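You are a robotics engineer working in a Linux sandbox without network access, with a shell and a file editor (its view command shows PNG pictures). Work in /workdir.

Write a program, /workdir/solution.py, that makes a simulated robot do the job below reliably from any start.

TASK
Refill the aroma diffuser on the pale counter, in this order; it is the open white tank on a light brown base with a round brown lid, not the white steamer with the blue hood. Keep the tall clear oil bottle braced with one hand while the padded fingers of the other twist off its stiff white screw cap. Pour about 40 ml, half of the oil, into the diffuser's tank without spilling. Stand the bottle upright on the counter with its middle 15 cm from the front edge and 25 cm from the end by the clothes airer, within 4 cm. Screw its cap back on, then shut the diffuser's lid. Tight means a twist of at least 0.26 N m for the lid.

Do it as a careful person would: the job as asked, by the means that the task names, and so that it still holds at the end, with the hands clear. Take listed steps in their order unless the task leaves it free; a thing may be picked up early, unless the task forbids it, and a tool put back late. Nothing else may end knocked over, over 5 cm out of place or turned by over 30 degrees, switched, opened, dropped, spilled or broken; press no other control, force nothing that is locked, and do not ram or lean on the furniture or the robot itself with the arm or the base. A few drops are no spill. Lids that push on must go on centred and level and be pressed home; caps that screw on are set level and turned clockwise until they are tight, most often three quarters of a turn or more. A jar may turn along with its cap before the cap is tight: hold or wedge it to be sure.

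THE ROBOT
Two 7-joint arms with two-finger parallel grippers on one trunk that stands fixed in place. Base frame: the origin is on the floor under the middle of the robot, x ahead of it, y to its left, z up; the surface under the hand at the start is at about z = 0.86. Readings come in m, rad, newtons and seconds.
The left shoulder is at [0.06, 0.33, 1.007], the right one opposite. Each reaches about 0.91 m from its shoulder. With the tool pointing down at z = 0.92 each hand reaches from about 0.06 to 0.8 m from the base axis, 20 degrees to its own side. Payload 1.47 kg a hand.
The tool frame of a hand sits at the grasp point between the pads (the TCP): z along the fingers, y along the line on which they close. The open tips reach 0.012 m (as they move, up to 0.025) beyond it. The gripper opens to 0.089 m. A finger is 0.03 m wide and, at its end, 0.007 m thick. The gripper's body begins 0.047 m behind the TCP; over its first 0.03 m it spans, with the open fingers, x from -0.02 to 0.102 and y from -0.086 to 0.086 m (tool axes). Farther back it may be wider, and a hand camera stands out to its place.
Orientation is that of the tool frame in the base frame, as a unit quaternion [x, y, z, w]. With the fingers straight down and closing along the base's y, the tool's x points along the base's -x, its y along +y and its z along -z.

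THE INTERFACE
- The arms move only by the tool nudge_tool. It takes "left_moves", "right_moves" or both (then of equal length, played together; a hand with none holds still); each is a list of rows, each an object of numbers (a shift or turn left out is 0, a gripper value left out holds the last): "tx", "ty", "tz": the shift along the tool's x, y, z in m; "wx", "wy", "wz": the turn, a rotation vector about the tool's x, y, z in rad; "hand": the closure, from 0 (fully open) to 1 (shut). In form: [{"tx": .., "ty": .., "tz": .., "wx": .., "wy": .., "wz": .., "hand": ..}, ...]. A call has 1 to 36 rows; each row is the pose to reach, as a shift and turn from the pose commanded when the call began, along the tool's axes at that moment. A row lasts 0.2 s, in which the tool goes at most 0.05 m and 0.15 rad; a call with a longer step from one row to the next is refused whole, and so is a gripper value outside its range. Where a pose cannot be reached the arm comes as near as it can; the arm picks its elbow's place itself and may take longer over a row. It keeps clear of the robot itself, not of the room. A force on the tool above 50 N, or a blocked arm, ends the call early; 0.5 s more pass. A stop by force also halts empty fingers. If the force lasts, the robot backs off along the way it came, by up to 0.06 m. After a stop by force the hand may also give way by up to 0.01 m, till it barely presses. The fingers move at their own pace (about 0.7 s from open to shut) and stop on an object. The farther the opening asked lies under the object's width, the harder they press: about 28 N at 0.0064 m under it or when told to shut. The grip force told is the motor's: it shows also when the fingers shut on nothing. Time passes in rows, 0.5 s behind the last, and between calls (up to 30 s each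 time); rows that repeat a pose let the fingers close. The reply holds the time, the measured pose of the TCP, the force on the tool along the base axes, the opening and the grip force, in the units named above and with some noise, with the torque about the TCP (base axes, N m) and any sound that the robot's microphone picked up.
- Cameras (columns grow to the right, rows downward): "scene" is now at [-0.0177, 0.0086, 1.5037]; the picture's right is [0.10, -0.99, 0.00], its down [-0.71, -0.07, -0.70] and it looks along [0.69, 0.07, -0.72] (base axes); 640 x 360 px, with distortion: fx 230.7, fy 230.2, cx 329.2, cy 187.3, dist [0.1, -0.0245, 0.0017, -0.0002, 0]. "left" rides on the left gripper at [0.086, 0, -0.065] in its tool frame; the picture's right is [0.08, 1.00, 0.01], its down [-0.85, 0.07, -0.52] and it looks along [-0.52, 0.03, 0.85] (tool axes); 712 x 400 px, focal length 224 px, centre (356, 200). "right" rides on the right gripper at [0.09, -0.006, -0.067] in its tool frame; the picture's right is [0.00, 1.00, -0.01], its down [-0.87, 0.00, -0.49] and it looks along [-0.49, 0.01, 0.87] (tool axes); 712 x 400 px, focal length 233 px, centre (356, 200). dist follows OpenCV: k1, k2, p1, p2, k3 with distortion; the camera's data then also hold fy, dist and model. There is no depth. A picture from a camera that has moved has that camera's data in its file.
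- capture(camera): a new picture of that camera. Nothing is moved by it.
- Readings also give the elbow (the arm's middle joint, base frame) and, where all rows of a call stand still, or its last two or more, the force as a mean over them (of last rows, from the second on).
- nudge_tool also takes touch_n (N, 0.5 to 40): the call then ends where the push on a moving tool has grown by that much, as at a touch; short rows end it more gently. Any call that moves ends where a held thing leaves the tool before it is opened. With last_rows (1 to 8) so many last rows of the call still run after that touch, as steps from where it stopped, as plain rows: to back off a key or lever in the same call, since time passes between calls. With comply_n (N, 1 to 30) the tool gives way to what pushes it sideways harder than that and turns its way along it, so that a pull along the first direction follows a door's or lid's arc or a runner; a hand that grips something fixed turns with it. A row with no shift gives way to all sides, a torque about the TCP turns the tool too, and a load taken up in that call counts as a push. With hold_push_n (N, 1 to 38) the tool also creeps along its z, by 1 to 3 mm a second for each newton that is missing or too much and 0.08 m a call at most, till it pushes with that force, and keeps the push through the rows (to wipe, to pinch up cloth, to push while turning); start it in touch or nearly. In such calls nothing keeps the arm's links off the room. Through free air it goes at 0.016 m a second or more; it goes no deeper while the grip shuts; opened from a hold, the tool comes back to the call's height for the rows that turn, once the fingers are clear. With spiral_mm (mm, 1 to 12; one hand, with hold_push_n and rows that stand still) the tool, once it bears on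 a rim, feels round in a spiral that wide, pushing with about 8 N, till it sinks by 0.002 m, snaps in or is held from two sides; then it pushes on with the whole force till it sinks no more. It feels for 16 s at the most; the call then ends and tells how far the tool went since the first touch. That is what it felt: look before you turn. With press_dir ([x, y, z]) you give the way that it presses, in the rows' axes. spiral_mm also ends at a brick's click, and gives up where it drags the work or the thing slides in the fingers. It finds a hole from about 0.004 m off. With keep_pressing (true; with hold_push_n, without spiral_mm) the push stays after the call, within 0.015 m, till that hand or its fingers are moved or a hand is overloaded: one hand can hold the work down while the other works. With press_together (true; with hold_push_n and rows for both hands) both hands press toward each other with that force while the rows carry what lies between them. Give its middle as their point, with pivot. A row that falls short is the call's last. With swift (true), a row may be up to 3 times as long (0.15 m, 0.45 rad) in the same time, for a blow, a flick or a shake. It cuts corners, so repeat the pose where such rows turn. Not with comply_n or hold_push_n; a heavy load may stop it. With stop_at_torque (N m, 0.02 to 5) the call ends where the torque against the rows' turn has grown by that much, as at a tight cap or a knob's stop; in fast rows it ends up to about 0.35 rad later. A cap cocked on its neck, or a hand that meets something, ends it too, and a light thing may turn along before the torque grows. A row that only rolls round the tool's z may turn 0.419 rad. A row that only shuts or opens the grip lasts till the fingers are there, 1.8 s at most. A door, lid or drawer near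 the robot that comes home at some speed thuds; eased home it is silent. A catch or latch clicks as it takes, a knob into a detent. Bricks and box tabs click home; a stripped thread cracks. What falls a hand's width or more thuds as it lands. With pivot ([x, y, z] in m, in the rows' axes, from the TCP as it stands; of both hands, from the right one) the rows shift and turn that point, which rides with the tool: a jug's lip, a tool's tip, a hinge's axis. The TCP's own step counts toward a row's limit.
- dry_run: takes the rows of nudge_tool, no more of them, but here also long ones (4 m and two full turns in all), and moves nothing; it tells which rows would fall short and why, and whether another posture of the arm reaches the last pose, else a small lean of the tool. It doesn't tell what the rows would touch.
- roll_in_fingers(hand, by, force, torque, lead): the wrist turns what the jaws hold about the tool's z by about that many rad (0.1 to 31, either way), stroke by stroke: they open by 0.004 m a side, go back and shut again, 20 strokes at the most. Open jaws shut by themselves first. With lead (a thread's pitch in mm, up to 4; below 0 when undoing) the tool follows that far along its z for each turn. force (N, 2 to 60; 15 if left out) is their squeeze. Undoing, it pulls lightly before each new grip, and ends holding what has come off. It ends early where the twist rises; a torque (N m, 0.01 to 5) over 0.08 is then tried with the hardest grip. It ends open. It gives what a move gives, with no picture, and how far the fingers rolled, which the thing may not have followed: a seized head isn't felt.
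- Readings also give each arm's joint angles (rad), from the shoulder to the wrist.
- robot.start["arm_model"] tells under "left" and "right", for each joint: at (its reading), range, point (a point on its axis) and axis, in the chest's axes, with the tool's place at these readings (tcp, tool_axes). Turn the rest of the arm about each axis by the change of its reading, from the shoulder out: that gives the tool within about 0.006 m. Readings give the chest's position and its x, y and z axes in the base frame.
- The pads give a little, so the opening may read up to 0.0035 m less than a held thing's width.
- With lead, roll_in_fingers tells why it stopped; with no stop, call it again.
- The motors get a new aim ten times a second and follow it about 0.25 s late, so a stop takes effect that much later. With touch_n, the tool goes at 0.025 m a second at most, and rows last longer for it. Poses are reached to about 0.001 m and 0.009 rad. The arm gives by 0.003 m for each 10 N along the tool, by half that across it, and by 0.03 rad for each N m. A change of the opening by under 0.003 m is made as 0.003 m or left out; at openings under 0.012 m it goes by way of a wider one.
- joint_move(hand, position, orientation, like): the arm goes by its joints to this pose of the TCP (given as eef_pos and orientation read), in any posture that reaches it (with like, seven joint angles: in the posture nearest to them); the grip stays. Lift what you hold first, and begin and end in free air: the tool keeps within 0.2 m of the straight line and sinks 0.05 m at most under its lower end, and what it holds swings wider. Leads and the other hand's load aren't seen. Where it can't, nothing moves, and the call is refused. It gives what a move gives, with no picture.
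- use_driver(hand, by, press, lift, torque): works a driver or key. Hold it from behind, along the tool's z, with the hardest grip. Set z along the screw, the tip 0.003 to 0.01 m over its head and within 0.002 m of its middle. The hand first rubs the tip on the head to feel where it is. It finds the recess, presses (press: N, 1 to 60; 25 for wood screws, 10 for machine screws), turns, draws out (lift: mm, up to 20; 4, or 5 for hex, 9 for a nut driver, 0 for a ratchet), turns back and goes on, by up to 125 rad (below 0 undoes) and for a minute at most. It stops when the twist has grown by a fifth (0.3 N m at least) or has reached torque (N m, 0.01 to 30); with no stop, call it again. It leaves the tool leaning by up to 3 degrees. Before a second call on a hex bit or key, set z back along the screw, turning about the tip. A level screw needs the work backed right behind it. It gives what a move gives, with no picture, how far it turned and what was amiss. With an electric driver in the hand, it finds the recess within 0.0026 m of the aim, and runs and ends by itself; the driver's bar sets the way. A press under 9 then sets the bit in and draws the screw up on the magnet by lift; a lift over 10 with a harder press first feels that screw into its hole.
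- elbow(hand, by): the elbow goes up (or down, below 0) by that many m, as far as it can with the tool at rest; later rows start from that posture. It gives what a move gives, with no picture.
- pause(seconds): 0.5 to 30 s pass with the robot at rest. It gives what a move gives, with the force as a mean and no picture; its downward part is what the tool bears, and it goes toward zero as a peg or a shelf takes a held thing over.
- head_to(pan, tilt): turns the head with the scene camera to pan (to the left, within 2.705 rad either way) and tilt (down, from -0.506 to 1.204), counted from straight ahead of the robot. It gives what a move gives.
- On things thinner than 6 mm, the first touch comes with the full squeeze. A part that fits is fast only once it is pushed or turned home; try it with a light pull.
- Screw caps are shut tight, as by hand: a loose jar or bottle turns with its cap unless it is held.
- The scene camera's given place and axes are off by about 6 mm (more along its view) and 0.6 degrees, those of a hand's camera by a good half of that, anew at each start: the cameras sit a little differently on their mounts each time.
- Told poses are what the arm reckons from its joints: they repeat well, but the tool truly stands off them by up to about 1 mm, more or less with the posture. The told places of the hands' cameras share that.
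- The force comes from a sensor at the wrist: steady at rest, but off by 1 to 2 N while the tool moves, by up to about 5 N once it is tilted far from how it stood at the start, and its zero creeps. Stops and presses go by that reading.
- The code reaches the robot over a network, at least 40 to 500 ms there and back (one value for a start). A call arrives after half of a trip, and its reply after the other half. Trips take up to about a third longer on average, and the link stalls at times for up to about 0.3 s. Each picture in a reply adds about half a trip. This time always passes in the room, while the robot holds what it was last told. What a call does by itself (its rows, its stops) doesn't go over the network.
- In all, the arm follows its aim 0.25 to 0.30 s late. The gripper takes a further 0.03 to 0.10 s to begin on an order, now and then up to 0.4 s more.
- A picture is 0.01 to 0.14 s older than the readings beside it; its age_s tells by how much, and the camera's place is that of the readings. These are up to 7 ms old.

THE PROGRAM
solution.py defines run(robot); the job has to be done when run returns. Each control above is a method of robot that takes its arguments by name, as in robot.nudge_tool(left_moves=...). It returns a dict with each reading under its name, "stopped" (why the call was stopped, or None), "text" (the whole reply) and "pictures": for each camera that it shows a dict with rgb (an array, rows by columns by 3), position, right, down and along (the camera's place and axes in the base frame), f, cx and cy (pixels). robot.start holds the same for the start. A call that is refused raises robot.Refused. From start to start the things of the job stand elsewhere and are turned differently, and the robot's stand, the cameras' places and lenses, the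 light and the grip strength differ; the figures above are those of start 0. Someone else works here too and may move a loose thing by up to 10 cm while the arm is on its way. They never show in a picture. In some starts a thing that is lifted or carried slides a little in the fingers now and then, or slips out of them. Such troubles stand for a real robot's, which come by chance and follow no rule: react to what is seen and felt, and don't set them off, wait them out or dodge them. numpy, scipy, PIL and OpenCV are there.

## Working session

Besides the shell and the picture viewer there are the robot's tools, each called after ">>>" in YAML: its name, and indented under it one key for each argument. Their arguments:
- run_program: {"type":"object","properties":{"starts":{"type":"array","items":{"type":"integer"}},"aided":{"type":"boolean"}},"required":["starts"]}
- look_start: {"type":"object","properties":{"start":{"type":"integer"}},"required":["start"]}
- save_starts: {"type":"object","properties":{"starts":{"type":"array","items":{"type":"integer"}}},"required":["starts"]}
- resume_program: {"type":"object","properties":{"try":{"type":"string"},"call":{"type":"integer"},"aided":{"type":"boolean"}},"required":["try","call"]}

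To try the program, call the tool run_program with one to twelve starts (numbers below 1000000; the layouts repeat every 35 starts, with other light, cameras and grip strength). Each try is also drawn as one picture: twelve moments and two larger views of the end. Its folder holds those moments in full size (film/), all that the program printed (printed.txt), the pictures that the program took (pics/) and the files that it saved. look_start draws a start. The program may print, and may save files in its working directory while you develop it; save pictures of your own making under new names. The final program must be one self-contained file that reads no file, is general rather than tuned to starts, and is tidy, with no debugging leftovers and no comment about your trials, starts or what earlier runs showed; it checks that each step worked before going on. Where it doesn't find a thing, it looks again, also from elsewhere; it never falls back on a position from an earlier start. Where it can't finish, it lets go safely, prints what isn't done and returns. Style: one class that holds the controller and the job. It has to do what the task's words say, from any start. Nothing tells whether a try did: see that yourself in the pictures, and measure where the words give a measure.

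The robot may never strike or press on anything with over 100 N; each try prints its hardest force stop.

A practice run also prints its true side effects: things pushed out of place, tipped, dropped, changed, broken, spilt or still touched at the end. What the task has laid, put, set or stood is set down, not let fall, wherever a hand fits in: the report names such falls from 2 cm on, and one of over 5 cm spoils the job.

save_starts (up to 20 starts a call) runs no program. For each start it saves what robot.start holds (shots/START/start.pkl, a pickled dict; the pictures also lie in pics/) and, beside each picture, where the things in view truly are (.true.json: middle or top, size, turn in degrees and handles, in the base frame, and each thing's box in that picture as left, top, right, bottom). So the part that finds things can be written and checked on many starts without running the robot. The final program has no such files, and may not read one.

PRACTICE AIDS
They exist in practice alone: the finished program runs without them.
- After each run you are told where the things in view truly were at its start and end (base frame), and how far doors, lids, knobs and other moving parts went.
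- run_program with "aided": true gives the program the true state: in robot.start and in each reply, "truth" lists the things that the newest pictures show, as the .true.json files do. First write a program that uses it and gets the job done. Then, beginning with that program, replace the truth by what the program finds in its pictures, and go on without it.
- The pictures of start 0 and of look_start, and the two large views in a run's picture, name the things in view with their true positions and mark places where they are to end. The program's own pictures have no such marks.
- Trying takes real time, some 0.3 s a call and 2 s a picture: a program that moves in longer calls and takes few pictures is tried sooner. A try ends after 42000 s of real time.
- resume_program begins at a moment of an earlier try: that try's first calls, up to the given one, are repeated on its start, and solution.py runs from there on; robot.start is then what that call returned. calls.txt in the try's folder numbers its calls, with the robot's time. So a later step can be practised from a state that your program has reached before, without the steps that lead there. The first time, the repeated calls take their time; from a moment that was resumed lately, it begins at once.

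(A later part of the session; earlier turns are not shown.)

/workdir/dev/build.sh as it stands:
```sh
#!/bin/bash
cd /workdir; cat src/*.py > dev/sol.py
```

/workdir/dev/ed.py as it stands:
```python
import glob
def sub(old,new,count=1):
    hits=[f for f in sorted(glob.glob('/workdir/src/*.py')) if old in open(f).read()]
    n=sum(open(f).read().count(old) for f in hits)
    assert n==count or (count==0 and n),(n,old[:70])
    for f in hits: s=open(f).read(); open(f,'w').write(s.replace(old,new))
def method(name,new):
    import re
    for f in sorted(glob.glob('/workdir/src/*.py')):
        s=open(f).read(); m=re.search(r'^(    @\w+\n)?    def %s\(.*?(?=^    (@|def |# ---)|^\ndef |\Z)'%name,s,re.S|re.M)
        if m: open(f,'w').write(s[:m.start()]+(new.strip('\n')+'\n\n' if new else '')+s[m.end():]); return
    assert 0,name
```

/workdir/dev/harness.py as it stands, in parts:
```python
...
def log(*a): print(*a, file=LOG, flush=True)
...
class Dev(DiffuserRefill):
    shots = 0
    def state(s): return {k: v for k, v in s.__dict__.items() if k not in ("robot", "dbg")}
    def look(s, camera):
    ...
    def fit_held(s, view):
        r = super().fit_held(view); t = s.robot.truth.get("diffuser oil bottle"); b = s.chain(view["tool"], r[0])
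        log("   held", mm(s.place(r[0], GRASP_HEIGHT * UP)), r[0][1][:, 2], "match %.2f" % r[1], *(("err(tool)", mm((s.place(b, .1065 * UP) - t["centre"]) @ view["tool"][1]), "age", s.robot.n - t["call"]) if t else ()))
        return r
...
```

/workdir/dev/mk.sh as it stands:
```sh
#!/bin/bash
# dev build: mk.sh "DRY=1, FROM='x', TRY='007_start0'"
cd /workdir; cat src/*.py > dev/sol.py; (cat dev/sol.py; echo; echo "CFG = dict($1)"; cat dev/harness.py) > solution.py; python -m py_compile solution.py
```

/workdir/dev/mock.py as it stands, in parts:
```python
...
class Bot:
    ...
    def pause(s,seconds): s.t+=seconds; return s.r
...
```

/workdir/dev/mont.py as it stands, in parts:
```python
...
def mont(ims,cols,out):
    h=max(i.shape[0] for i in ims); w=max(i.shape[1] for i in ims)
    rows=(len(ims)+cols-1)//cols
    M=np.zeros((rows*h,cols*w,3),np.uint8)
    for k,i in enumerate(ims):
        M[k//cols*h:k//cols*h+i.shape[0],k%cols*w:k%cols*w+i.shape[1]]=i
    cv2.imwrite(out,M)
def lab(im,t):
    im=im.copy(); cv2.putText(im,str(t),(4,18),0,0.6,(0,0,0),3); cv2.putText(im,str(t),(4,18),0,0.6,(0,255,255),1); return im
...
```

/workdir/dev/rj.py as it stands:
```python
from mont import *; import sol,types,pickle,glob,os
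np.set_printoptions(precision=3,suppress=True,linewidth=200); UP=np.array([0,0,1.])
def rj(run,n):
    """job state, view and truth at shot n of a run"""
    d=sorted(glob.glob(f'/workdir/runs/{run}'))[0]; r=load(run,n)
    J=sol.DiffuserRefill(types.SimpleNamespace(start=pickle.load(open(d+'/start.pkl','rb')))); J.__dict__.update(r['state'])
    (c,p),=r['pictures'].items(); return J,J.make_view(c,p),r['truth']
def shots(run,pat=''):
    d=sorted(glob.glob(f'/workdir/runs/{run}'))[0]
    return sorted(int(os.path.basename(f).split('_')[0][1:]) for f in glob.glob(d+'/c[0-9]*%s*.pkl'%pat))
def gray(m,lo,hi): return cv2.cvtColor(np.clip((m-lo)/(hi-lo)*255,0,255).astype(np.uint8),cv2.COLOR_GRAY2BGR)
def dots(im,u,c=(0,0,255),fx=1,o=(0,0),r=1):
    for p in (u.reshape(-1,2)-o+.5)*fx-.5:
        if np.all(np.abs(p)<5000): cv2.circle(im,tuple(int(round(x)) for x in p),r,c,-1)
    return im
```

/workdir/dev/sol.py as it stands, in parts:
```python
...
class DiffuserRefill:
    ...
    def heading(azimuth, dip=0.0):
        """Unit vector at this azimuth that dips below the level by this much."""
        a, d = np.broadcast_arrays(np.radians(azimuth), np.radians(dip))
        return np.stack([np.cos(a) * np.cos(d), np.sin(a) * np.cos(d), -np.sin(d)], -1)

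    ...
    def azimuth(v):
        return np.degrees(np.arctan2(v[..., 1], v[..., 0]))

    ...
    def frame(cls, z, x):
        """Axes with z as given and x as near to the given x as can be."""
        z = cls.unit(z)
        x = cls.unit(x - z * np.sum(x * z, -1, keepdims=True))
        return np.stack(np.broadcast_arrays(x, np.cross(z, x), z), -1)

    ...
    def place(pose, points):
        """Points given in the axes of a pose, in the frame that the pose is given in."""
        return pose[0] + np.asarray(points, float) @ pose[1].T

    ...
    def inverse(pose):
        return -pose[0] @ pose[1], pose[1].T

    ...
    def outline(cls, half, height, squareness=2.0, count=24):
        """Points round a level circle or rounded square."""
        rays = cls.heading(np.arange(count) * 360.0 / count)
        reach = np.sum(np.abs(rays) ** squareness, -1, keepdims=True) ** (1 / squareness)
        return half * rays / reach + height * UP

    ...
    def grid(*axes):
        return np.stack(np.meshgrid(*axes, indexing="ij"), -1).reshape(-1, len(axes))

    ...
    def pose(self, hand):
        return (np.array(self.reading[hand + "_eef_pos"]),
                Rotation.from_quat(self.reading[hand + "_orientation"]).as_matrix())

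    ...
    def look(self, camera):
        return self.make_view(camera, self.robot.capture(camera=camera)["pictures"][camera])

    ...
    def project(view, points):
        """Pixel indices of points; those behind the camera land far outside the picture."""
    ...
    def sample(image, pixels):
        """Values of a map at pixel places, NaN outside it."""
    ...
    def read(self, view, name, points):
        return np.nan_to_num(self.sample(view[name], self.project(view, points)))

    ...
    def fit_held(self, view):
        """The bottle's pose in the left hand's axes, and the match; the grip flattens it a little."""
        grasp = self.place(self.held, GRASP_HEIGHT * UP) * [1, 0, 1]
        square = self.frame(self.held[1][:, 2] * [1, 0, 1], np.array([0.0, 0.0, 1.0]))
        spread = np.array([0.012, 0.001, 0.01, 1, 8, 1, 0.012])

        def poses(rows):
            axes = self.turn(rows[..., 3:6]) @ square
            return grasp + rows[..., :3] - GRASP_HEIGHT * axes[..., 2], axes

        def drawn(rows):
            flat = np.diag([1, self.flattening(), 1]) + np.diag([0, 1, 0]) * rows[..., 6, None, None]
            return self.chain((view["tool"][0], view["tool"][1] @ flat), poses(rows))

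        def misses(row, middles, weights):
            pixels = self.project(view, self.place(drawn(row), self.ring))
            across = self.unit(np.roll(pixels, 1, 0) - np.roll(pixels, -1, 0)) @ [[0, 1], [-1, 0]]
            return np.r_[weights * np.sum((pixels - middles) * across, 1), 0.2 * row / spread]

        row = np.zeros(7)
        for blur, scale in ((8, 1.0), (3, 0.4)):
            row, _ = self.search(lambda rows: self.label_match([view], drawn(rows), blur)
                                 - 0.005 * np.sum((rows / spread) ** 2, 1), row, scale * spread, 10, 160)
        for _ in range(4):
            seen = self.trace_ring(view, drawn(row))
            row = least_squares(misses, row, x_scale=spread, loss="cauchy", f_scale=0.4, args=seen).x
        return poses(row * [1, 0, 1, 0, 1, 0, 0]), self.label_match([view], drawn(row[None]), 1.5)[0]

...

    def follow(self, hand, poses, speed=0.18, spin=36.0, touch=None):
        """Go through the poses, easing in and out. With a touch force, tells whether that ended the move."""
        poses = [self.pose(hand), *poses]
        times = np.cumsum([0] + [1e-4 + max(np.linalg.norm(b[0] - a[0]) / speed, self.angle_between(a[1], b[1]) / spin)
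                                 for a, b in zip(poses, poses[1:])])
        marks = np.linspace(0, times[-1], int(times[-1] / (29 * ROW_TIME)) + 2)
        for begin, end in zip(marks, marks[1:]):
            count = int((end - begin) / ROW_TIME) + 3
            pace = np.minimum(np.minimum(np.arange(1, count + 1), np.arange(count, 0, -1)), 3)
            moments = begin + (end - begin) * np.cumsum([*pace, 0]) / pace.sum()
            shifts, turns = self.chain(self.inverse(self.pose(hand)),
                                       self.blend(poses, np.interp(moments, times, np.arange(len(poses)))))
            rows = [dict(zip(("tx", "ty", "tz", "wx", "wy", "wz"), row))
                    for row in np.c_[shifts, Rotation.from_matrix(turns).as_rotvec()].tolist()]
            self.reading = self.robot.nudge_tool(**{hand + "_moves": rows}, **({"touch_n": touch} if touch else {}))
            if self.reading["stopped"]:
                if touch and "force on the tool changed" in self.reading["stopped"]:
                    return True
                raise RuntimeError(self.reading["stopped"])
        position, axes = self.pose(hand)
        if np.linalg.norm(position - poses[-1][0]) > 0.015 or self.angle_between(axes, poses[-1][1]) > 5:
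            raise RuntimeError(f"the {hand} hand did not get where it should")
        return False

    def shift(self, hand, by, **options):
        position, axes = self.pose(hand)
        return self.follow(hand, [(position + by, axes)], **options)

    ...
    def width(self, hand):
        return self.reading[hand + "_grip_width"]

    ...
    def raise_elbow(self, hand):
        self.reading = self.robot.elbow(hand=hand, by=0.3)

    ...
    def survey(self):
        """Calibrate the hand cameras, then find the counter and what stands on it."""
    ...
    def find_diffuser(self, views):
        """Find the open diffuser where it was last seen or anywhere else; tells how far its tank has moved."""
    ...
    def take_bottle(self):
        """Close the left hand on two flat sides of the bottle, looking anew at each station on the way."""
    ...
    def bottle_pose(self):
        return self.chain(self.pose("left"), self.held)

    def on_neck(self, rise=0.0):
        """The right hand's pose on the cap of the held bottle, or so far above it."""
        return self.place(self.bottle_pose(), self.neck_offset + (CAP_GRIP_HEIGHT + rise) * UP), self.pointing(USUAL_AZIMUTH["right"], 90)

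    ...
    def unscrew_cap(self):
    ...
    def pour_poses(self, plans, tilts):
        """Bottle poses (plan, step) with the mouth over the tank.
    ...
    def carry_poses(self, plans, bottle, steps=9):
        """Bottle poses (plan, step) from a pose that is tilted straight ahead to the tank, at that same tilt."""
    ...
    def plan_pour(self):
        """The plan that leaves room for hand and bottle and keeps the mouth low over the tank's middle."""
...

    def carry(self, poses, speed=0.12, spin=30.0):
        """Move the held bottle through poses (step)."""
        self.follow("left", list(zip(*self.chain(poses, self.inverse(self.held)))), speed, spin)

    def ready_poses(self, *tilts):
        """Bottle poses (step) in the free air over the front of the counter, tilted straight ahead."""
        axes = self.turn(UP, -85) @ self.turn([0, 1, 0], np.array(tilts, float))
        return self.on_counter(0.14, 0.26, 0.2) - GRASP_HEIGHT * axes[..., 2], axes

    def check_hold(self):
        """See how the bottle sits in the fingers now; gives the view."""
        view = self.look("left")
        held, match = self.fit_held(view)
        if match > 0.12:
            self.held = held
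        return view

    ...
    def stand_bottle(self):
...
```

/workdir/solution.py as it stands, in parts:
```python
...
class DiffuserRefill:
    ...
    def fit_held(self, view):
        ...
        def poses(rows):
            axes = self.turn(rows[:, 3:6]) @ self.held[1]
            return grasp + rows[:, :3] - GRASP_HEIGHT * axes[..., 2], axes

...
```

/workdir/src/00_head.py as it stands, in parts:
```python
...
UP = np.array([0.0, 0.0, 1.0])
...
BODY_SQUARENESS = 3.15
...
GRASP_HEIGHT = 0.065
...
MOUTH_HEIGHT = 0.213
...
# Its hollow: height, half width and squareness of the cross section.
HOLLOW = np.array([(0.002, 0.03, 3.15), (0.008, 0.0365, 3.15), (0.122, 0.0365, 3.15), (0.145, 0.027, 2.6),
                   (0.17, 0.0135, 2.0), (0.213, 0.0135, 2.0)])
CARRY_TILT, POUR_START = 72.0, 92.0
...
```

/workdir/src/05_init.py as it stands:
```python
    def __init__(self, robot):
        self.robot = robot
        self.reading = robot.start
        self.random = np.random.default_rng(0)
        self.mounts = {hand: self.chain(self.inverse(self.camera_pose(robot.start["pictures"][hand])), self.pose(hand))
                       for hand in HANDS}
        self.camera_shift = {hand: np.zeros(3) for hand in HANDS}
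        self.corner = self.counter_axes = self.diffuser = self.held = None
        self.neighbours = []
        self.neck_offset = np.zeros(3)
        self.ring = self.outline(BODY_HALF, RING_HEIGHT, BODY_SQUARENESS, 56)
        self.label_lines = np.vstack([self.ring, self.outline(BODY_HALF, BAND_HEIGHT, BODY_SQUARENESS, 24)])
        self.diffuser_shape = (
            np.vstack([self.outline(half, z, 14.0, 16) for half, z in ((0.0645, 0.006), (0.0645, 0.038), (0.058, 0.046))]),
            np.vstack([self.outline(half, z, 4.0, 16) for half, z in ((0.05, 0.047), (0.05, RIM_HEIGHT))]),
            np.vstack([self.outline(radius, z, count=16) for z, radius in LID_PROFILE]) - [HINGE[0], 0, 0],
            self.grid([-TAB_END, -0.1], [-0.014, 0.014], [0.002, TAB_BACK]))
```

View /workdir/view/a.jpg

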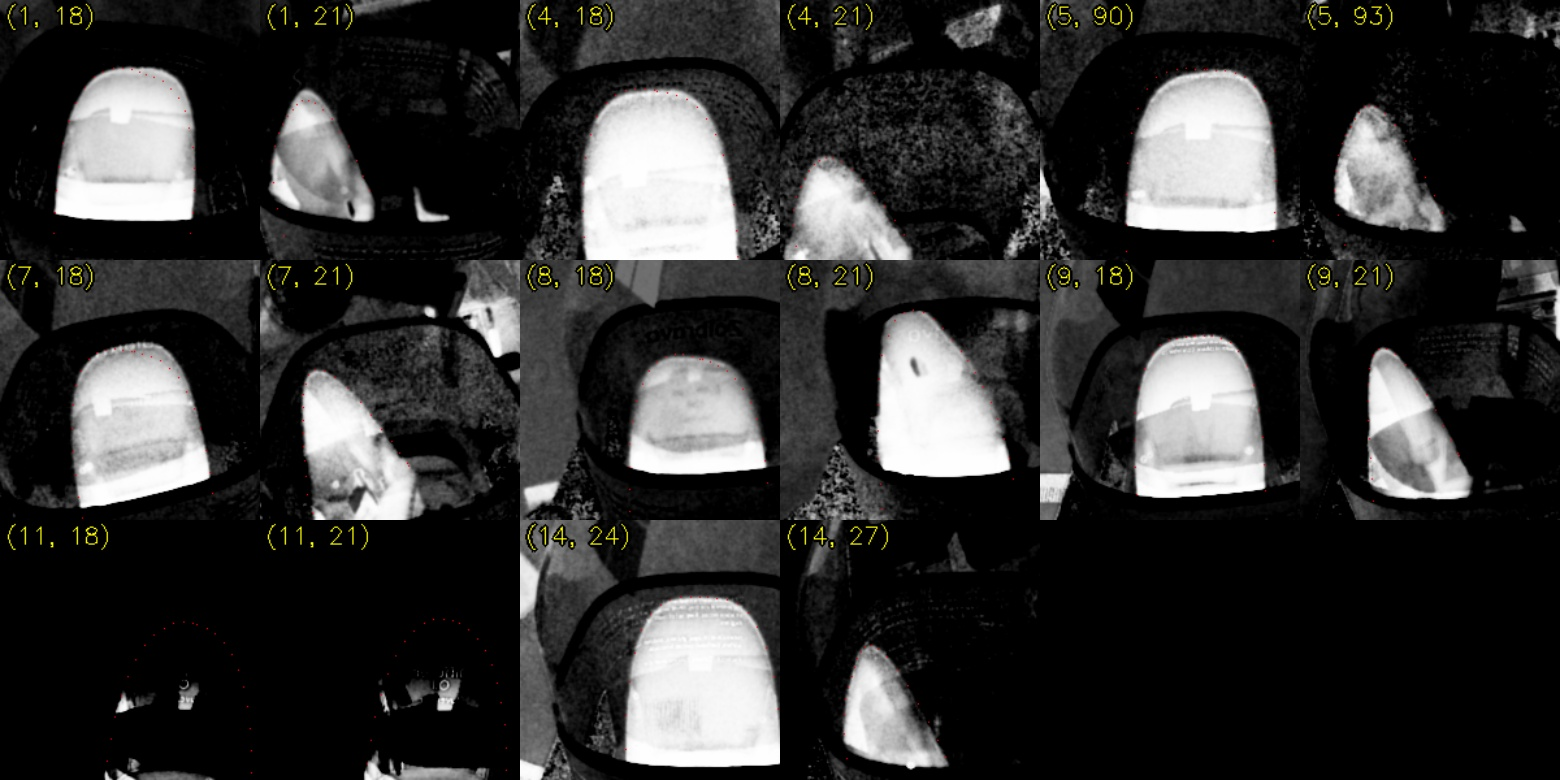

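```bash
cd /workdir/dev && cat > ../src/58_oil.py <<'E'
    # ------------------------------------------------------------------ the oil

    def oil_below(self, up, level):
        """The volume of the bottle's hollow under a level; up is given in the bottle's axes."""
        return 1e6 * CELL ** 3 * np.clip((level - self.hollow @ up) / CELL + 0.5, 0, 1).sum()

    def oil_kept(self, up):
        """What a bottle that is tipped past the level keeps behind its neck."""
        height, half, _ = HOLLOW[-2]
        return self.oil_below(up, height * up[2] - half * np.hypot(*up[:2]))

    def gauge_oil(self, view):
        """The volume in the tilted bottle, from the oil's edge against the label; None where no edge shows."""
        up = self.bottle_pose()[1][2]
        wall = self.outline(HOLLOW[2, 1], 0, BODY_SQUARENESS, 120)
        rise = (wall @ up - np.min(wall @ up)) / up[2]
        edge = (wall - rise[:, None] * UP)[rise < 0.025]
        tips = np.arange(0.035, 0.125, 0.0002)
        pixels = self.project(view, self.place(view["bottle"], edge + tips[:, None, None] * UP))
        yellow = np.nan_to_num(self.sample(view["raw_warm"] / 2 - view["raw_pink"], pixels))
        label = np.percentile(yellow[-200:], 40)
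        yellow = np.clip(yellow - label, 0, 0.2).mean(1)
        steps = yellow[:-20] - yellow[20:]
        if steps.max() < 0.04:
            return None
        self.tip_seen = tips[steps.argmax() + 10], steps.max()
        return self.oil_below(up, np.min(wall @ up) + tips[steps.argmax() + 10] * up[2])

E
python - <<'E'
from ed import *
sub('''        return poses(row * [1''','''        view["bottle"] = drawn(row)
        return poses(row * [1''')
sub('''HOLLOW = np.array([(0.002, 0.03, 3.15), (0.008, 0.0365, 3.15), (0.122, 0.0365, 3.15), (0.145, 0.027, 2.6),
                   (0.17, 0.0135, 2.0), (0.213, 0.0135, 2.0)])''','''HOLLOW = np.array([(0.003, 0.03, 3.15), (0.009, 0.035, 3.15), (0.122, 0.035, 3.15), (0.145, 0.026, 2.6),
                   (0.17, 0.013, 2.0), (0.213, 0.013, 2.0)])
CELL = 0.002''')
sub('''        self.diffuser_shape = (''','''        across = np.arange(CELL / 2 - 0.04, 0.04, CELL)
        cells = self.grid(across, across, np.arange(HOLLOW[0, 0] + CELL / 2, MOUTH_HEIGHT, CELL))
        half, squareness = (np.interp(cells[:, 2:], HOLLOW[:, 0], HOLLOW[:, column]) for column in (1, 2))
        self.hollow = cells[np.sum(np.abs(cells[:, :2] / half) ** squareness, 1) < 1]
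        self.diffuser_shape = (''')
s=open('harness.py').read().replace('("robot", "dbg")','("robot", "dbg", "hollow", "ring", "label_lines", "diffuser_shape")'); open('harness.py','w').write(s)
s=open('rj.py').read().replace("J.__dict__.update(r['state'])","J.__dict__.update({k:x for k,x in r['state'].items() if k not in('label_lines','diffuser_shape')})"); open('rj.py','w').write(s)
E
./build.sh; cat > t9.py <<'E'
from rj import *
for run in sys.argv[1:]:
    out=[]
    for n in shots(run,'check_hold'):
        J,v,T=rj(run,n); J.held,m=J.fit_held(v); up=J.bottle_pose()[1][2]
        if up[2]<.9: V=J.gauge_oil(v); out.append('%.0f/%.0f: %s'%(np.degrees(np.arccos(up[2])),J.azimuth(-up),V and '%.1f (%.0f %.2f)'%(V,J.tip_seen[0]*1e3,J.tip_seen[1])))
    print(run,' | '.join(out))
for side in (0,45): print([round(J.oil_kept(J.heading(side,t-90))) for t in range(88,116,2)])
E
python t9.py $(cd ../runs; ls -d 007_start2 008*)
```

```text
007_start2 73/-1: 69.8 (97 0.12) | 72/90: 74.1 (97 0.09) | 74/2: 73.4 (100 0.13)
008_start1 72/4: 71.9 (94 0.06) | 72/93: 75.3 (97 0.06) | 70/3: 70.4 (89 0.07)
008_start11 72/2: 72.1 (94 0.09) | 74/5: 68.4 (100 0.06) | 75/1: 69.4 (102 0.09)
008_start14 73/1: 79.9 (104 0.15) | 72/88: 71.3 (94 0.06) | 74/-1: 71.7 (99 0.12)
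008_start18 74/4: 64.0 (97 0.07)
008_start3 73/-0: 58.8 (90 0.07) | 73/90: 69.7 (96 0.09) | 73/0: 71.8 (98 0.08)
008_start4 73/3: 71.5 (100 0.07) | 72/95: 70.0 (94 0.07) | 73/5: 71.8 (99 0.06)
008_start5 73/1: 73.3 (97 0.08) | 72/91: 75.4 (98 0.09) | 73/1: 69.9 (96 0.14)
008_start7 74/6: 58.3 (96 0.05) | 72/74: 66.3 (98 0.07) | 72/5: 66.9 (92 0.07)
008_start8 68/8: 75.5 (89 0.05) | 74/27: 54.9 (103 0.05)
008_start9 74/0: 75.0 (103 0.13) | 72/65: 65.9 (104 0.09) | 74/1: 74.8 (103 0.14)
[205, 173, 141, 109, 80, 55, 38, 28, 21, 16, 13, 11, 9, 8]
[193, 159, 127, 100, 76, 56, 41, 31, 24, 19, 15, 13, 11, 10]
```

```bash
cd /workdir/dev && rm -f ../view/a.jpg; cat > t10.py <<'E'
from rj import *
def unwrap(J,v):
    up=J.bottle_pose()[1][2]; wall=J.outline(sol.HOLLOW[2,1],0,3.15,600); k=int(round(J.azimuth(-up)/.6)); wall=np.roll(wall,150-k,0)[:300][::-1]; rise=(wall@up-np.min(wall@up))/up[2]
    tips=np.arange(.125,.035,-.0003); u=J.project(v,J.place(v['bottle'],wall-rise[:,None]*UP+tips[:,None,None]*UP)).astype(np.float32)
    return cv2.remap(v['rgb'][:,:,::-1],u[...,0],u[...,1],cv2.INTER_CUBIC)
if __name__=='__main__':
  ims=[]
  for s in (3,14,7,8,9):
    run=f'008_start{s}'
    for n in shots(run,'check_hold')[1:4]:
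        J,v,T=rj(run,n); J.held,m=J.fit_held(v); ims.append(lab(unwrap(J,v),(s,n)))
  mont(ims,5,'/workdir/view/a.jpg')
E
python t10.py
```

```text
(no output)
```

View /workdir/view/a.jpg

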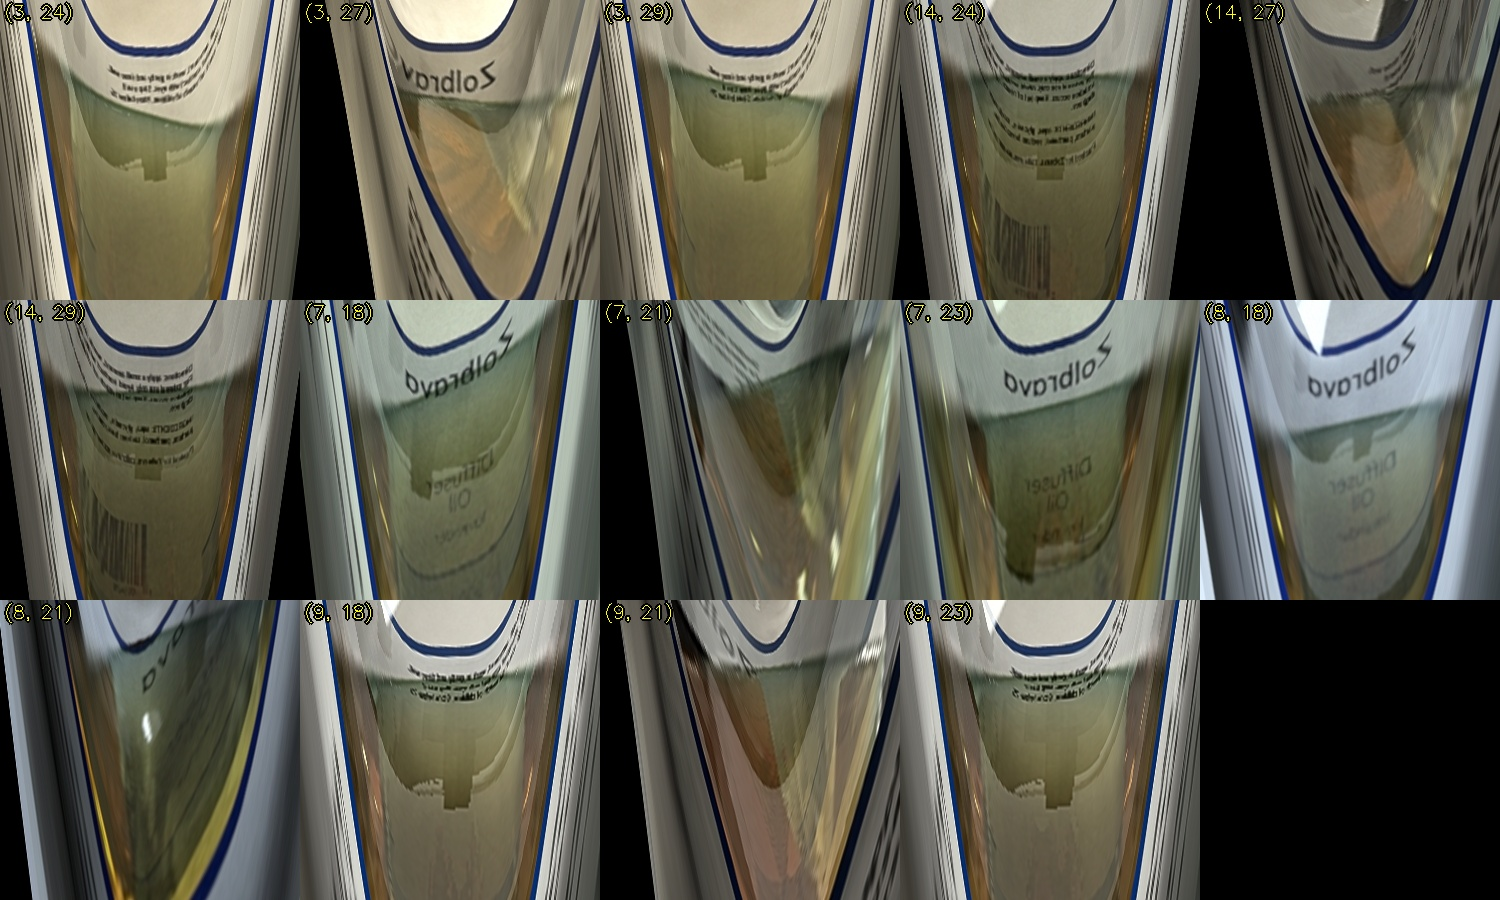

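```bash
cd /workdir/dev && python - <<'E'
from ed import *
sub('''        square = self.frame(self.held[1][:, 2] * [1, 0, 1], np.array([0.0, 0.0, 1.0]))
        spread = np.array([0.012, 0.001, 0.01, 1, 8, 1, 0.012])''','''        spread = np.array([0.012, 0.0015, 0.01, 4, 8, 1, 0.012])''')
sub('@ square','@ self.held[1]')
sub('''        return poses(row * [1, 0, 1, 0, 1, 0, 0]), self''','''        self.row = row
        foot, axes = poses(row)
        level = self.frame(axes[:, 2] * [1, 0, 1], axes[:, 0])
        return (foot * [1, 0, 1], level), self''')
sub('self.place(self.held, GRASP_HEIGHT * UP) * [1, 0, 1]','self.place(self.held, GRASP_HEIGHT * UP)')
s=open('t9.py').read().replace("'%.0f/%.0f: %s'%(","'y%.1f r%.1f %.0f/%.0f: %s'%(np.degrees(J.held[1][1,0]),J.row[5],"); open('t9.py','w').write(s)
E
./build.sh; python t9.py $(cd ../runs; ls -d 007_start2 008*)
```

```text
007_start2 y-0.6 r-0.5 73/-1: 69.9 (97 0.13) | y-0.6 r-0.3 72/89: 76.5 (98 0.09) | y-0.7 r-0.3 74/1: 73.8 (100 0.14)
008_start1 y-3.7 r-0.0 72/-0: 75.2 (95 0.13) | y-3.4 r-0.1 72/89: 76.3 (97 0.07) | y-3.7 r-0.3 70/-1: 75.3 (91 0.14)
008_start11 y-3.5 r-0.1 72/-1: 75.2 (95 0.16) | y-3.5 r-0.0 74/1: 75.0 (102 0.14) | y-3.4 r-0.1 75/-2: 71.7 (104 0.16)
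008_start14 y-0.2 r-0.0 73/0: 79.7 (103 0.15) | y-1.0 r0.2 72/87: 75.7 (97 0.07) | y-0.3 r-0.1 74/-1: 71.9 (99 0.13)
008_start18 y-3.5 r0.0 74/0: 66.7 (97 0.12)
008_start3 y2.0 r-0.0 73/2: 61.3 (92 0.11) | y1.9 r0.1 73/92: 71.9 (98 0.09) | y2.1 r-0.0 73/2: 76.2 (101 0.13)
008_start4 y-4.2 r-0.1 73/-1: 74.2 (100 0.13) | y-4.2 r0.3 72/91: 70.6 (92 0.06) | y-4.2 r0.3 73/1: 75.3 (100 0.13)
008_start5 y-1.2 r-0.1 73/-1: 73.6 (97 0.12) | y-1.2 r-0.1 72/89: 77.6 (99 0.09) | y-1.1 r0.1 73/-0: 70.5 (96 0.14)
008_start7 y-7.2 r0.2 74/-1: 67.4 (100 0.09) | y-4.5 r0.0 72/70: 67.8 (101 0.09) | y-4.2 r0.4 72/1: 72.3 (93 0.12)
008_start8 y-4.3 r-0.2 68/4: 77.2 (88 0.08) | y-4.8 r-0.1 74/22: 61.7 (106 0.05)
008_start9 y-0.9 r-0.2 74/-1: 75.1 (103 0.14) | y-1.0 r-0.2 72/64: 66.2 (105 0.10) | y-0.9 r-0.2 74/0: 75.2 (103 0.15)
[205, 173, 141, 109, 80, 55, 38, 28, 21, 16, 13, 11, 9, 8]
[193, 159, 127, 100, 76, 56, 41, 31, 24, 19, 15, 13, 11, 10]
```

```bash
cd /workdir/dev && python - <<'E'
from ed import *
sub('spin=36.0, touch=None):','spin=36.0, touch=None, rest=1):')
sub('np.cumsum([*pace, 0])','np.cumsum([*pace] + [0] * rest)')
sub('''    def carry(self, poses, speed=0.12, spin=30.0):''','''    def carry(self, poses, speed=0.12, spin=30.0, rest=1):''')
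sub('self.inverse(self.held)))), speed, spin)','self.inverse(self.held)))), speed, spin, rest=rest)')
E
cat > x1.py <<'E'
def gauge(tag):
    v=J.check_hold(); up=J.bottle_pose()[1][2]; V=J.gauge_oil(v)
    log("GAUGE",tag,"t%.2f"%J.robot.t,'%.1f/%.0f'%(np.degrees(np.arccos(up[2])),J.azimuth(-up)),V and round(V,1),V and np.round(J.tip_seen,4))
def wait(t): J.reading=J.robot.pause(seconds=t)
J.survey(); J.take_bottle(); J.unscrew_cap()
J.shift("left",.03*UP,speed=.04); J.check_hold()
for a in (45,60):
    J.carry(J.ready_poses(a)); wait(2); gauge(a)
J.carry(J.ready_poses(72))
for i in range(5): gauge('slosh')
wait(2); gauge('calm'); gauge('calm')
J.raise_elbow("left"); J.find_diffuser([J.look(c) for c in ("scene","right")])
plan,room=J.plan_pour()
for tilt in (99,101,103.5):
    way=[p[0] for p in J.carry_poses(plan,J.bottle_pose())]; J.carry(way); wait(1.5); gauge('there')
    th=lambda ts,spin,rest=1: J.carry([p[0] for p in J.pour_poses(plan,ts)],spin=spin,rest=rest)
    th([80,88],20); J.check_hold(); th([92,tilt],12,3); J.look("right"); wait(1.5); J.check_hold(); up=J.bottle_pose()[1][2]
    log("TILT",tilt,'%.2f/%.0f'%(np.degrees(np.arccos(up[2])),J.azimuth(-up)),"kept %.1f"%J.oil_kept(up))
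    th([92,82,72],25); J.look("right")
    J.carry([np.concatenate([p[::-1],e]) for p,e in zip(way,J.ready_poses(72))]); gauge('after'); wait(2); gauge('after calm')
J.look("right"); J.carry(J.ready_poses(60)); wait(2); gauge(60)
J.carry(J.ready_poses(0)); J.raise_elbow("left"); J.stand_bottle(); J.follow("right",[J.on_neck(.05)]); J.look("right")
E
./mk.sh "TRUE=1,EXP='x1.py'"
```

```text
(no output)
```

>>> run_program:
  starts: [2,11,30,9]
  aided: true

```text
start 2: the program ran to its end; ended at 185 s after 110 calls; force stops 0; side effects: scent oil is still touched; scent oil/cap is still touched; picture: runs/009_start2/film.png
truly, at the start (base frame, m): diffuser oil bottle middle [0.481, 0.069, 0.976], turned -76.0 degrees; aroma diffuser middle [0.681, 0.145, 0.927], turned -63.0 degrees; grooming counter middle [0.677, -0.951, 0.852], turned 97.0 degrees; aroma diffuser hood middle [0.755, 0.183, 1.04], turned to 95.0 degrees (shut 0.0, open 95.0); lid middle [0.481, 0.069, 1.071], turned -76.0 degrees; face steamer hood middle [0.643, -0.17, 1.04], turned to -0.0 degrees (shut 0.0, open 95.0); face steamer switch middle [0.575, -0.186, 0.895], slid to 0.0 (shut 0.0, open 0.014); nail polish bottle middle [0.393, -0.31, 0.905], turned -118.0 degrees; face steamer middle [0.643, -0.17, 0.927], turned -83.0 degrees; aroma diffuser switch middle [0.623, 0.107, 0.895], slid to 0.0 (shut 0.0, open 0.014)
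truly, at the end (base frame, m): diffuser oil bottle middle [0.381, 0.173, 0.976], turned -88.0 degrees; aroma diffuser middle [0.681, 0.145, 0.927], turned -63.0 degrees; grooming counter middle [0.677, -0.951, 0.852], turned 97.0 degrees; aroma diffuser hood middle [0.755, 0.183, 1.04], turned to 95.0 degrees (shut 0.0, open 95.0); lid middle [0.38, 0.173, 1.12], turned 104.0 degrees; comb middle [0.499, 0.275, 0.871], turned -174.0 degrees; aroma diffuser switch middle [0.623, 0.107, 0.895], slid to 0.0 (shut 0.0, open 0.014); face steamer switch middle [0.575, -0.186, 0.895], slid to 0.0 (shut 0.0, open 0.014); face steamer middle [0.643, -0.17, 0.927], turned -83.0 degrees; face steamer hood middle [0.643, -0.17, 1.04], turned to -0.0 degrees (shut 0.0, open 95.0); tissues box middle [0.366, 0.138, 0.494], turned -87.0 degrees; aroma diffuser cord middle [0.828, 0.157, 0.905]
truly, parts that move: aroma diffuser hood turns from 0 (shut) to 95 (open) degrees: 95 at the start, 95 to 95 on the way, 95 at the end; face steamer hood turns from 0 (shut) to 95 (open) degrees: -0 at the start, -0 to -0 on the way, -0 at the end; face steamer switch slides from 0 (shut) to 14 (open) mm: 0 at the start, 0 to 0 on the way, 0 at the end; aroma diffuser switch slides from 0 (shut) to 14 (open) mm: 0 at the start, 0 to 0 on the way, 0 at the end; nail lamp timer button slides from 0 (shut) to 3 (open) mm: -0 at the start, -0 to -0 on the way, -0 at the end; white hand cream pump bottle pump slides from 0 (shut) to 14 (open) mm: -0 at the start, -0 to -0 on the way, -0 at the end
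calls 110 t 185.0

start 11: the program ran to its end; ended at 188 s after 109 calls; force stops 0; side effects: scent oil is still touched; picture: runs/009_start11/film.png
truly, at the start (base frame, m): diffuser oil bottle middle [0.461, -0.083, 0.971], turned 8.0 degrees; aroma diffuser middle [0.661, -0.026, 0.922], turned 14.0 degrees; grooming counter middle [0.537, -1.03, 0.847], turned 92.0 degrees; aroma diffuser hood middle [0.64, 0.055, 1.035], turned to 95.0 degrees (shut 0.0, open 95.0); lid middle [0.461, -0.083, 1.066], turned 71.0 degrees; face steamer hood middle [0.574, -0.248, 1.035], turned to -0.0 degrees (shut 0.0, open 95.0); white hand cream pump bottle pump middle [0.683, 0.26, 1.032], slid to -0.0 (shut 0.0, open 0.014); face steamer switch middle [0.505, -0.259, 0.89], slid to 0.0 (shut 0.0, open 0.014); comb middle [0.484, 0.236, 0.866], turned 139.0 degrees; face steamer middle [0.574, -0.248, 0.922], turned -88.0 degrees; nail polish bottle middle [0.317, -0.388, 0.9], turned -136.0 degrees
truly, at the end (base frame, m): diffuser oil bottle middle [0.342, 0.115, 0.971], turned 1.0 degrees; aroma diffuser middle [0.661, -0.026, 0.922], turned 14.0 degrees; grooming counter middle [0.537, -1.03, 0.847], turned 92.0 degrees; aroma diffuser hood middle [0.64, 0.055, 1.035], turned to 95.0 degrees (shut 0.0, open 95.0); comb middle [0.484, 0.236, 0.866], turned 139.0 degrees; face steamer hood middle [0.574, -0.248, 1.035], turned to -0.0 degrees (shut 0.0, open 95.0); lid middle [0.286, -0.281, 0.882], turned -100.0 degrees; face steamer switch middle [0.505, -0.259, 0.89], slid to 0.0 (shut 0.0, open 0.014); face steamer middle [0.574, -0.248, 0.922], turned -88.0 degrees; hand cream pump bottle middle [0.688, 0.256, 0.935], turned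 -125.0 degrees; white hand cream pump bottle pump middle [0.683, 0.26, 1.032], slid to -0.0 (shut 0.0, open 0.014); nail polish bottle middle [0.317, -0.388, 0.9], turned -136.0 degrees; aroma diffuser cord middle [0.729, 0.061, 0.909]; aroma diffuser switch middle [0.685, -0.091, 0.89], slid to 0.0 (shut 0.0, open 0.014); nail tip holder middle [0.407, -0.431, 0.873], turned -77.0 degrees; tissues box middle [0.326, 0.083, 0.491], turned 88.0 degrees
truly, parts that move: aroma diffuser hood turns from 0 (shut) to 95 (open) degrees: 95 at the start, 95 to 95 on the way, 95 at the end; face steamer hood turns from 0 (shut) to 95 (open) degrees: -0 at the start, -0 to -0 on the way, -0 at the end; white hand cream pump bottle pump slides from 0 (shut) to 14 (open) mm: -0 at the start, -0 to -0 on the way, -0 at the end; face steamer switch slides from 0 (shut) to 14 (open) mm: 0 at the start, 0 to 0 on the way, 0 at the end; nail lamp timer button slides from 0 (shut) to 3 (open) mm: -0 at the start, -0 to -0 on the way, -0 at the end; aroma diffuser switch slides from 0 (shut) to 14 (open) mm: 0 at the start, 0 to 0 on the way, 0 at the end
FAILED RuntimeError('stopped in row 6 (right hand): the held thing left the tool; the commanded pose is now the measured one')
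calls 109 t 188.1

start 30: the program ran to its end; ended at 229 s after 110 calls; force stops 0; side effects: scent oil is still touched; scent oil/cap is still touched; picture: runs/009_start30/film.png
truly, at the start (base frame, m): diffuser oil bottle middle [0.447, -0.173, 0.97], turned 74.0 degrees; aroma diffuser middle [0.728, -0.211, 0.921], turned -1.0 degrees; grooming counter middle [0.44, -1.122, 0.846], turned 86.0 degrees; aroma diffuser hood middle [0.729, -0.128, 1.034], turned to 95.0 degrees (shut 0.0, open 95.0); lid middle [0.447, -0.173, 1.065], turned 74.0 degrees; face steamer hood middle [0.555, -0.348, 1.034], turned to -0.0 degrees (shut 0.0, open 95.0); nail polish bottle middle [0.265, -0.441, 0.899], turned -78.0 degrees; face steamer switch middle [0.486, -0.351, 0.889], slid to 0.0 (shut 0.0, open 0.014); comb middle [0.513, 0.169, 0.866], turned 111.0 degrees; face steamer middle [0.556, -0.348, 0.921], turned -94.0 degrees
truly, at the end (base frame, m): diffuser oil bottle middle [0.364, 0.038, 0.97], turned 93.0 degrees; aroma diffuser middle [0.728, -0.211, 0.921], turned -1.0 degrees; grooming counter middle [0.44, -1.122, 0.846], turned 86.0 degrees; aroma diffuser hood middle [0.729, -0.128, 1.034], turned to 95.0 degrees (shut 0.0, open 95.0); lid middle [0.364, 0.036, 1.113], turned -105.0 degrees; comb middle [0.513, 0.169, 0.866], turned 111.0 degrees; hand cream pump bottle middle [0.72, 0.13, 0.934], turned -137.0 degrees; white hand cream pump bottle pump middle [0.716, 0.134, 1.031], slid to -0.0 (shut 0.0, open 0.014); face steamer switch middle [0.486, -0.351, 0.889], slid to 0.0 (shut 0.0, open 0.014); aroma diffuser cord middle [0.778, -0.089, 0.9]; face steamer hood middle [0.555, -0.348, 1.034], turned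 to -0.0 degrees (shut 0.0, open 95.0); face steamer middle [0.556, -0.348, 0.921], turned -94.0 degrees
truly, parts that move: aroma diffuser hood turns from 0 (shut) to 95 (open) degrees: 95 at the start, 95 to 95 on the way, 95 at the end; face steamer hood turns from 0 (shut) to 95 (open) degrees: -0 at the start, -0 to -0 on the way, -0 at the end; face steamer switch slides from 0 (shut) to 14 (open) mm: 0 at the start, 0 to 0 on the way, 0 at the end; nail lamp timer button slides from 0 (shut) to 3 (open) mm: -0 at the start, -0 to -0 on the way, -0 at the end; white hand cream pump bottle pump slides from 0 (shut) to 14 (open) mm: -0 at the start, -0 to -0 on the way, -0 at the end; aroma diffuser switch slides from 0 (shut) to 14 (open) mm: 0 at the start, 0 to 0 on the way, 0 at the end
calls 110 t 227.8

start 9: the program ran to its end; ended at 189 s after 110 calls; force stops 0; side effects: scent oil is still touched; scent oil/cap is still touched; picture: runs/009_start9/film.png
truly, at the start (base frame, m): diffuser oil bottle middle [0.476, -0.039, 0.968], turned 108.0 degrees; aroma diffuser middle [0.737, -0.028, 0.925], turned 171.0 degrees; grooming counter middle [0.584, -0.981, 0.844], turned 93.0 degrees; aroma diffuser hood middle [0.717, -0.086, 1.044], turned to 72.2 degrees (shut 0.0, open 95.0); lid middle [0.476, -0.039, 1.064], turned 169.0 degrees; comb middle [0.439, 0.331, 0.863], turned 179.0 degrees; white hand cream pump bottle pump middle [0.68, 0.314, 1.029], slid to -0.0 (shut 0.0, open 0.014); face steamer hood middle [0.598, -0.199, 1.032], turned to -0.0 degrees (shut 0.0, open 95.0); day cream pump bottle middle [0.682, 0.194, 1.465], turned -101.0 degrees
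truly, at the end (base frame, m): diffuser oil bottle middle [0.358, 0.158, 0.968], turned 91.0 degrees; aroma diffuser middle [0.737, -0.028, 0.925], turned 171.0 degrees; grooming counter middle [0.584, -0.981, 0.844], turned 93.0 degrees; aroma diffuser hood middle [0.717, -0.086, 1.044], turned to 72.2 degrees (shut 0.0, open 95.0); lid middle [0.357, 0.157, 1.112], turned -11.0 degrees; comb middle [0.439, 0.331, 0.863], turned 179.0 degrees; aroma diffuser switch middle [0.743, 0.041, 0.893], slid to 0.0 (shut 0.0, open 0.014); face steamer switch middle [0.53, -0.211, 0.888], slid to 0.0 (shut 0.0, open 0.014); face steamer middle [0.598, -0.199, 0.919], turned -87.0 degrees; face steamer hood middle [0.598, -0.199, 1.032], turned to -0.0 degrees (shut 0.0, open 95.0); aroma diffuser cord middle [0.772, 0.002, 0.898]
truly, parts that move: aroma diffuser hood turns from 0 (shut) to 95 (open) degrees: 72.2 at the start, 72.2 to 72.2 on the way, 72.2 at the end; white hand cream pump bottle pump slides from 0 (shut) to 14 (open) mm: -0 at the start, -0 to -0 on the way, -0 at the end; face steamer hood turns from 0 (shut) to 95 (open) degrees: -0 at the start, -0 to -0 on the way, -0 at the end; face steamer switch slides from 0 (shut) to 14 (open) mm: 0 at the start, 0 to 0 on the way, 0 at the end; nail lamp timer button slides from 0 (shut) to 3 (open) mm: -0 at the start, -0 to -0 on the way, -0 at the end; aroma diffuser switch slides from 0 (shut) to 14 (open) mm: 0 at the start, 0 to 0 on the way, 0 at the end
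calls 110 t 189.2
```

```bash
cd /workdir/runs; for s in 2 9 11 30; do echo "== $s $(grep 'pour plan' 009_start$s/log.txt | cut -c22-70)"; grep -e GAUGE -e TILT 009_start$s/log.txt | sed 's/GAUGE //;s/\[.*//;s/ t[0-9.]* / /' | tr '\n' ';'; echo; done; cd ../dev; python - <<'E'
from rj import *
run='009_start11'
for n in shots(run,'right_'):
    J,v,T=rj(run,n); t=T['lid']
    if J.width('right')<.05: print(n,(J.place(J.inverse(J.pose('right')),t['centre'])*1e3).round().tolist(),t.get('tilt'),end='; ')
ims=[]
for s in (2,9,11,30):
    run=f'009_start{s}'; ns=shots(run,'right_<')
    for n in (ns[1],ns[3],ns[7]):
        J,v,T=rj(run,n); u=J.project(v,J.diffuser[:3]+.13*UP).astype(int); x,y=max(u[0]-110,0),max(u[1]-70,0)
        ims.append(lab(cv2.resize(v['rgb'][y:y+140,x:x+180,::-1],None,fx=2.4,fy=2.4,interpolation=cv2.INTER_CUBIC),(s,n)))
mont(ims,3,'/workdir/view/a.jpg')
E
```

```text
== 2 [-14.978, -89.899,   0.046,   0.   ,   0.012,   0
45 45.0/0 81.3 ;60 60.3/-0 78.1 ;slosh 71.9/0 72.6 ;slosh 71.9/0 73.5 ;slosh 71.9/0 75.0 ;slosh 71.9/0 74.8 ;slosh 71.9/0 74.8 ;calm 71.8/0 75.2 ;calm 71.8/0 75.2 ;there 71.7/90 73.6 ;TILT 99 98.75/92 kept 47.5;after 71.9/-0 67.9 ;after calm 71.9/-0 70.3 ;there 72.1/90 70.7 ;TILT 101 100.78/90 kept 33.7;after 71.4/-1 56.7 ;after calm 71.3/-1 57.1 ;there 71.8/90 58.7 ;TILT 103.5 103.65/90 kept 21.9;after 71.6/-2 42.3 ;after calm 71.7/-2 40.6 ;60 60.3/-1 43.2 ;
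== 9 [-22.981, -65.167,   0.042,   0.   ,   0.012,  -0
45 45.0/0 83.5 ;60 60.1/0 80.2 ;slosh 72.0/-0 75.2 ;slosh 72.0/-0 76.7 ;slosh 72.0/-0 76.7 ;slosh 72.0/-0 76.7 ;slosh 72.0/-0 76.6 ;calm 71.9/-0 77.0 ;calm 72.0/-0 76.7 ;there 72.0/65 73.3 ;TILT 99 98.88/65 kept 47.7;after 72.0/0 70.2 ;after calm 72.0/0 71.3 ;there 71.8/65 67.8 ;TILT 101 100.95/65 kept 34.3;after 71.9/1 54.3 ;after calm 71.9/1 56.8 ;there 71.9/65 55.9 ;TILT 103.5 103.64/66 kept 23.5;after 71.8/-0 41.2 ;after calm 71.9/-0 39.9 ;60 59.6/-0 42.0 ;
== 11 [16.427, -0.177,  0.042,  0.   ,  0.012,  0.   , 
45 44.1/-3 83.5 ;60 60.3/0 80.8 ;slosh 71.9/0 75.4 ;slosh 71.8/0 76.3 ;slosh 71.9/0 77.3 ;slosh 71.9/0 77.2 ;slosh 71.9/0 77.2 ;calm 71.8/0 77.5 ;calm 71.8/0 77.6 ;there 69.4/-0 77.3 ;TILT 99 93.70/-0 kept 113.9;after 81.4/1 37.0 ;after calm 81.4/1 32.4 ;there 72.5/-0 45.7 ;TILT 101 91.61/-0 kept 146.8;after 80.7/1 36.8 ;after calm 80.7/1 41.6 ;there 67.9/-0 47.3 ;TILT 103.5 98.22/-1 kept 52.4;after 79.5/1 30.2 ;after calm 79.5/1 28.8 ;60 60.5/-0 32.3 ;
== 30 [ -6.78 , -54.278,   0.096,   0.   ,   0.012,   0
45 45.1/-0 82.1 ;60 59.9/0 78.4 ;slosh 71.7/-0 73.5 ;slosh 71.7/-0 75.3 ;slosh 71.7/-0 75.1 ;slosh 71.7/-0 74.9 ;slosh 71.8/-0 74.8 ;calm 71.8/-0 74.9 ;calm 71.7/-0 75.4 ;there 71.6/54 70.2 ;TILT 99 99.58/55 kept 43.4;after 71.7/-0 65.8 ;after calm 71.7/-0 65.4 ;there 68.9/55 67.8 ;TILT 101 101.53/54 kept 32.4;after 70.2/-1 52.0 ;after calm 70.3/-1 50.6 ;there 71.2/55 51.4 ;TILT 103.5 103.81/54 kept 24.0;after 69.6/-1 36.5 ;after calm 69.6/-1 36.4 ;60 59.8/-0 37.2 ;
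28 [-0.0, 1.0, 6.0] 68; 31 [-0.0, 1.0, 6.0] 68; 33 [-0.0, 1.0, 6.0] 68; 38 [-0.0, 1.0, 6.0] 68; 40 [-0.0, 1.0, 6.0] 68; 45 [-0.0, 1.0, 6.0] 68; 47 [-0.0, 1.0, 6.0] 68; 50 [-0.0, 1.0, 6.0] 68; 
```

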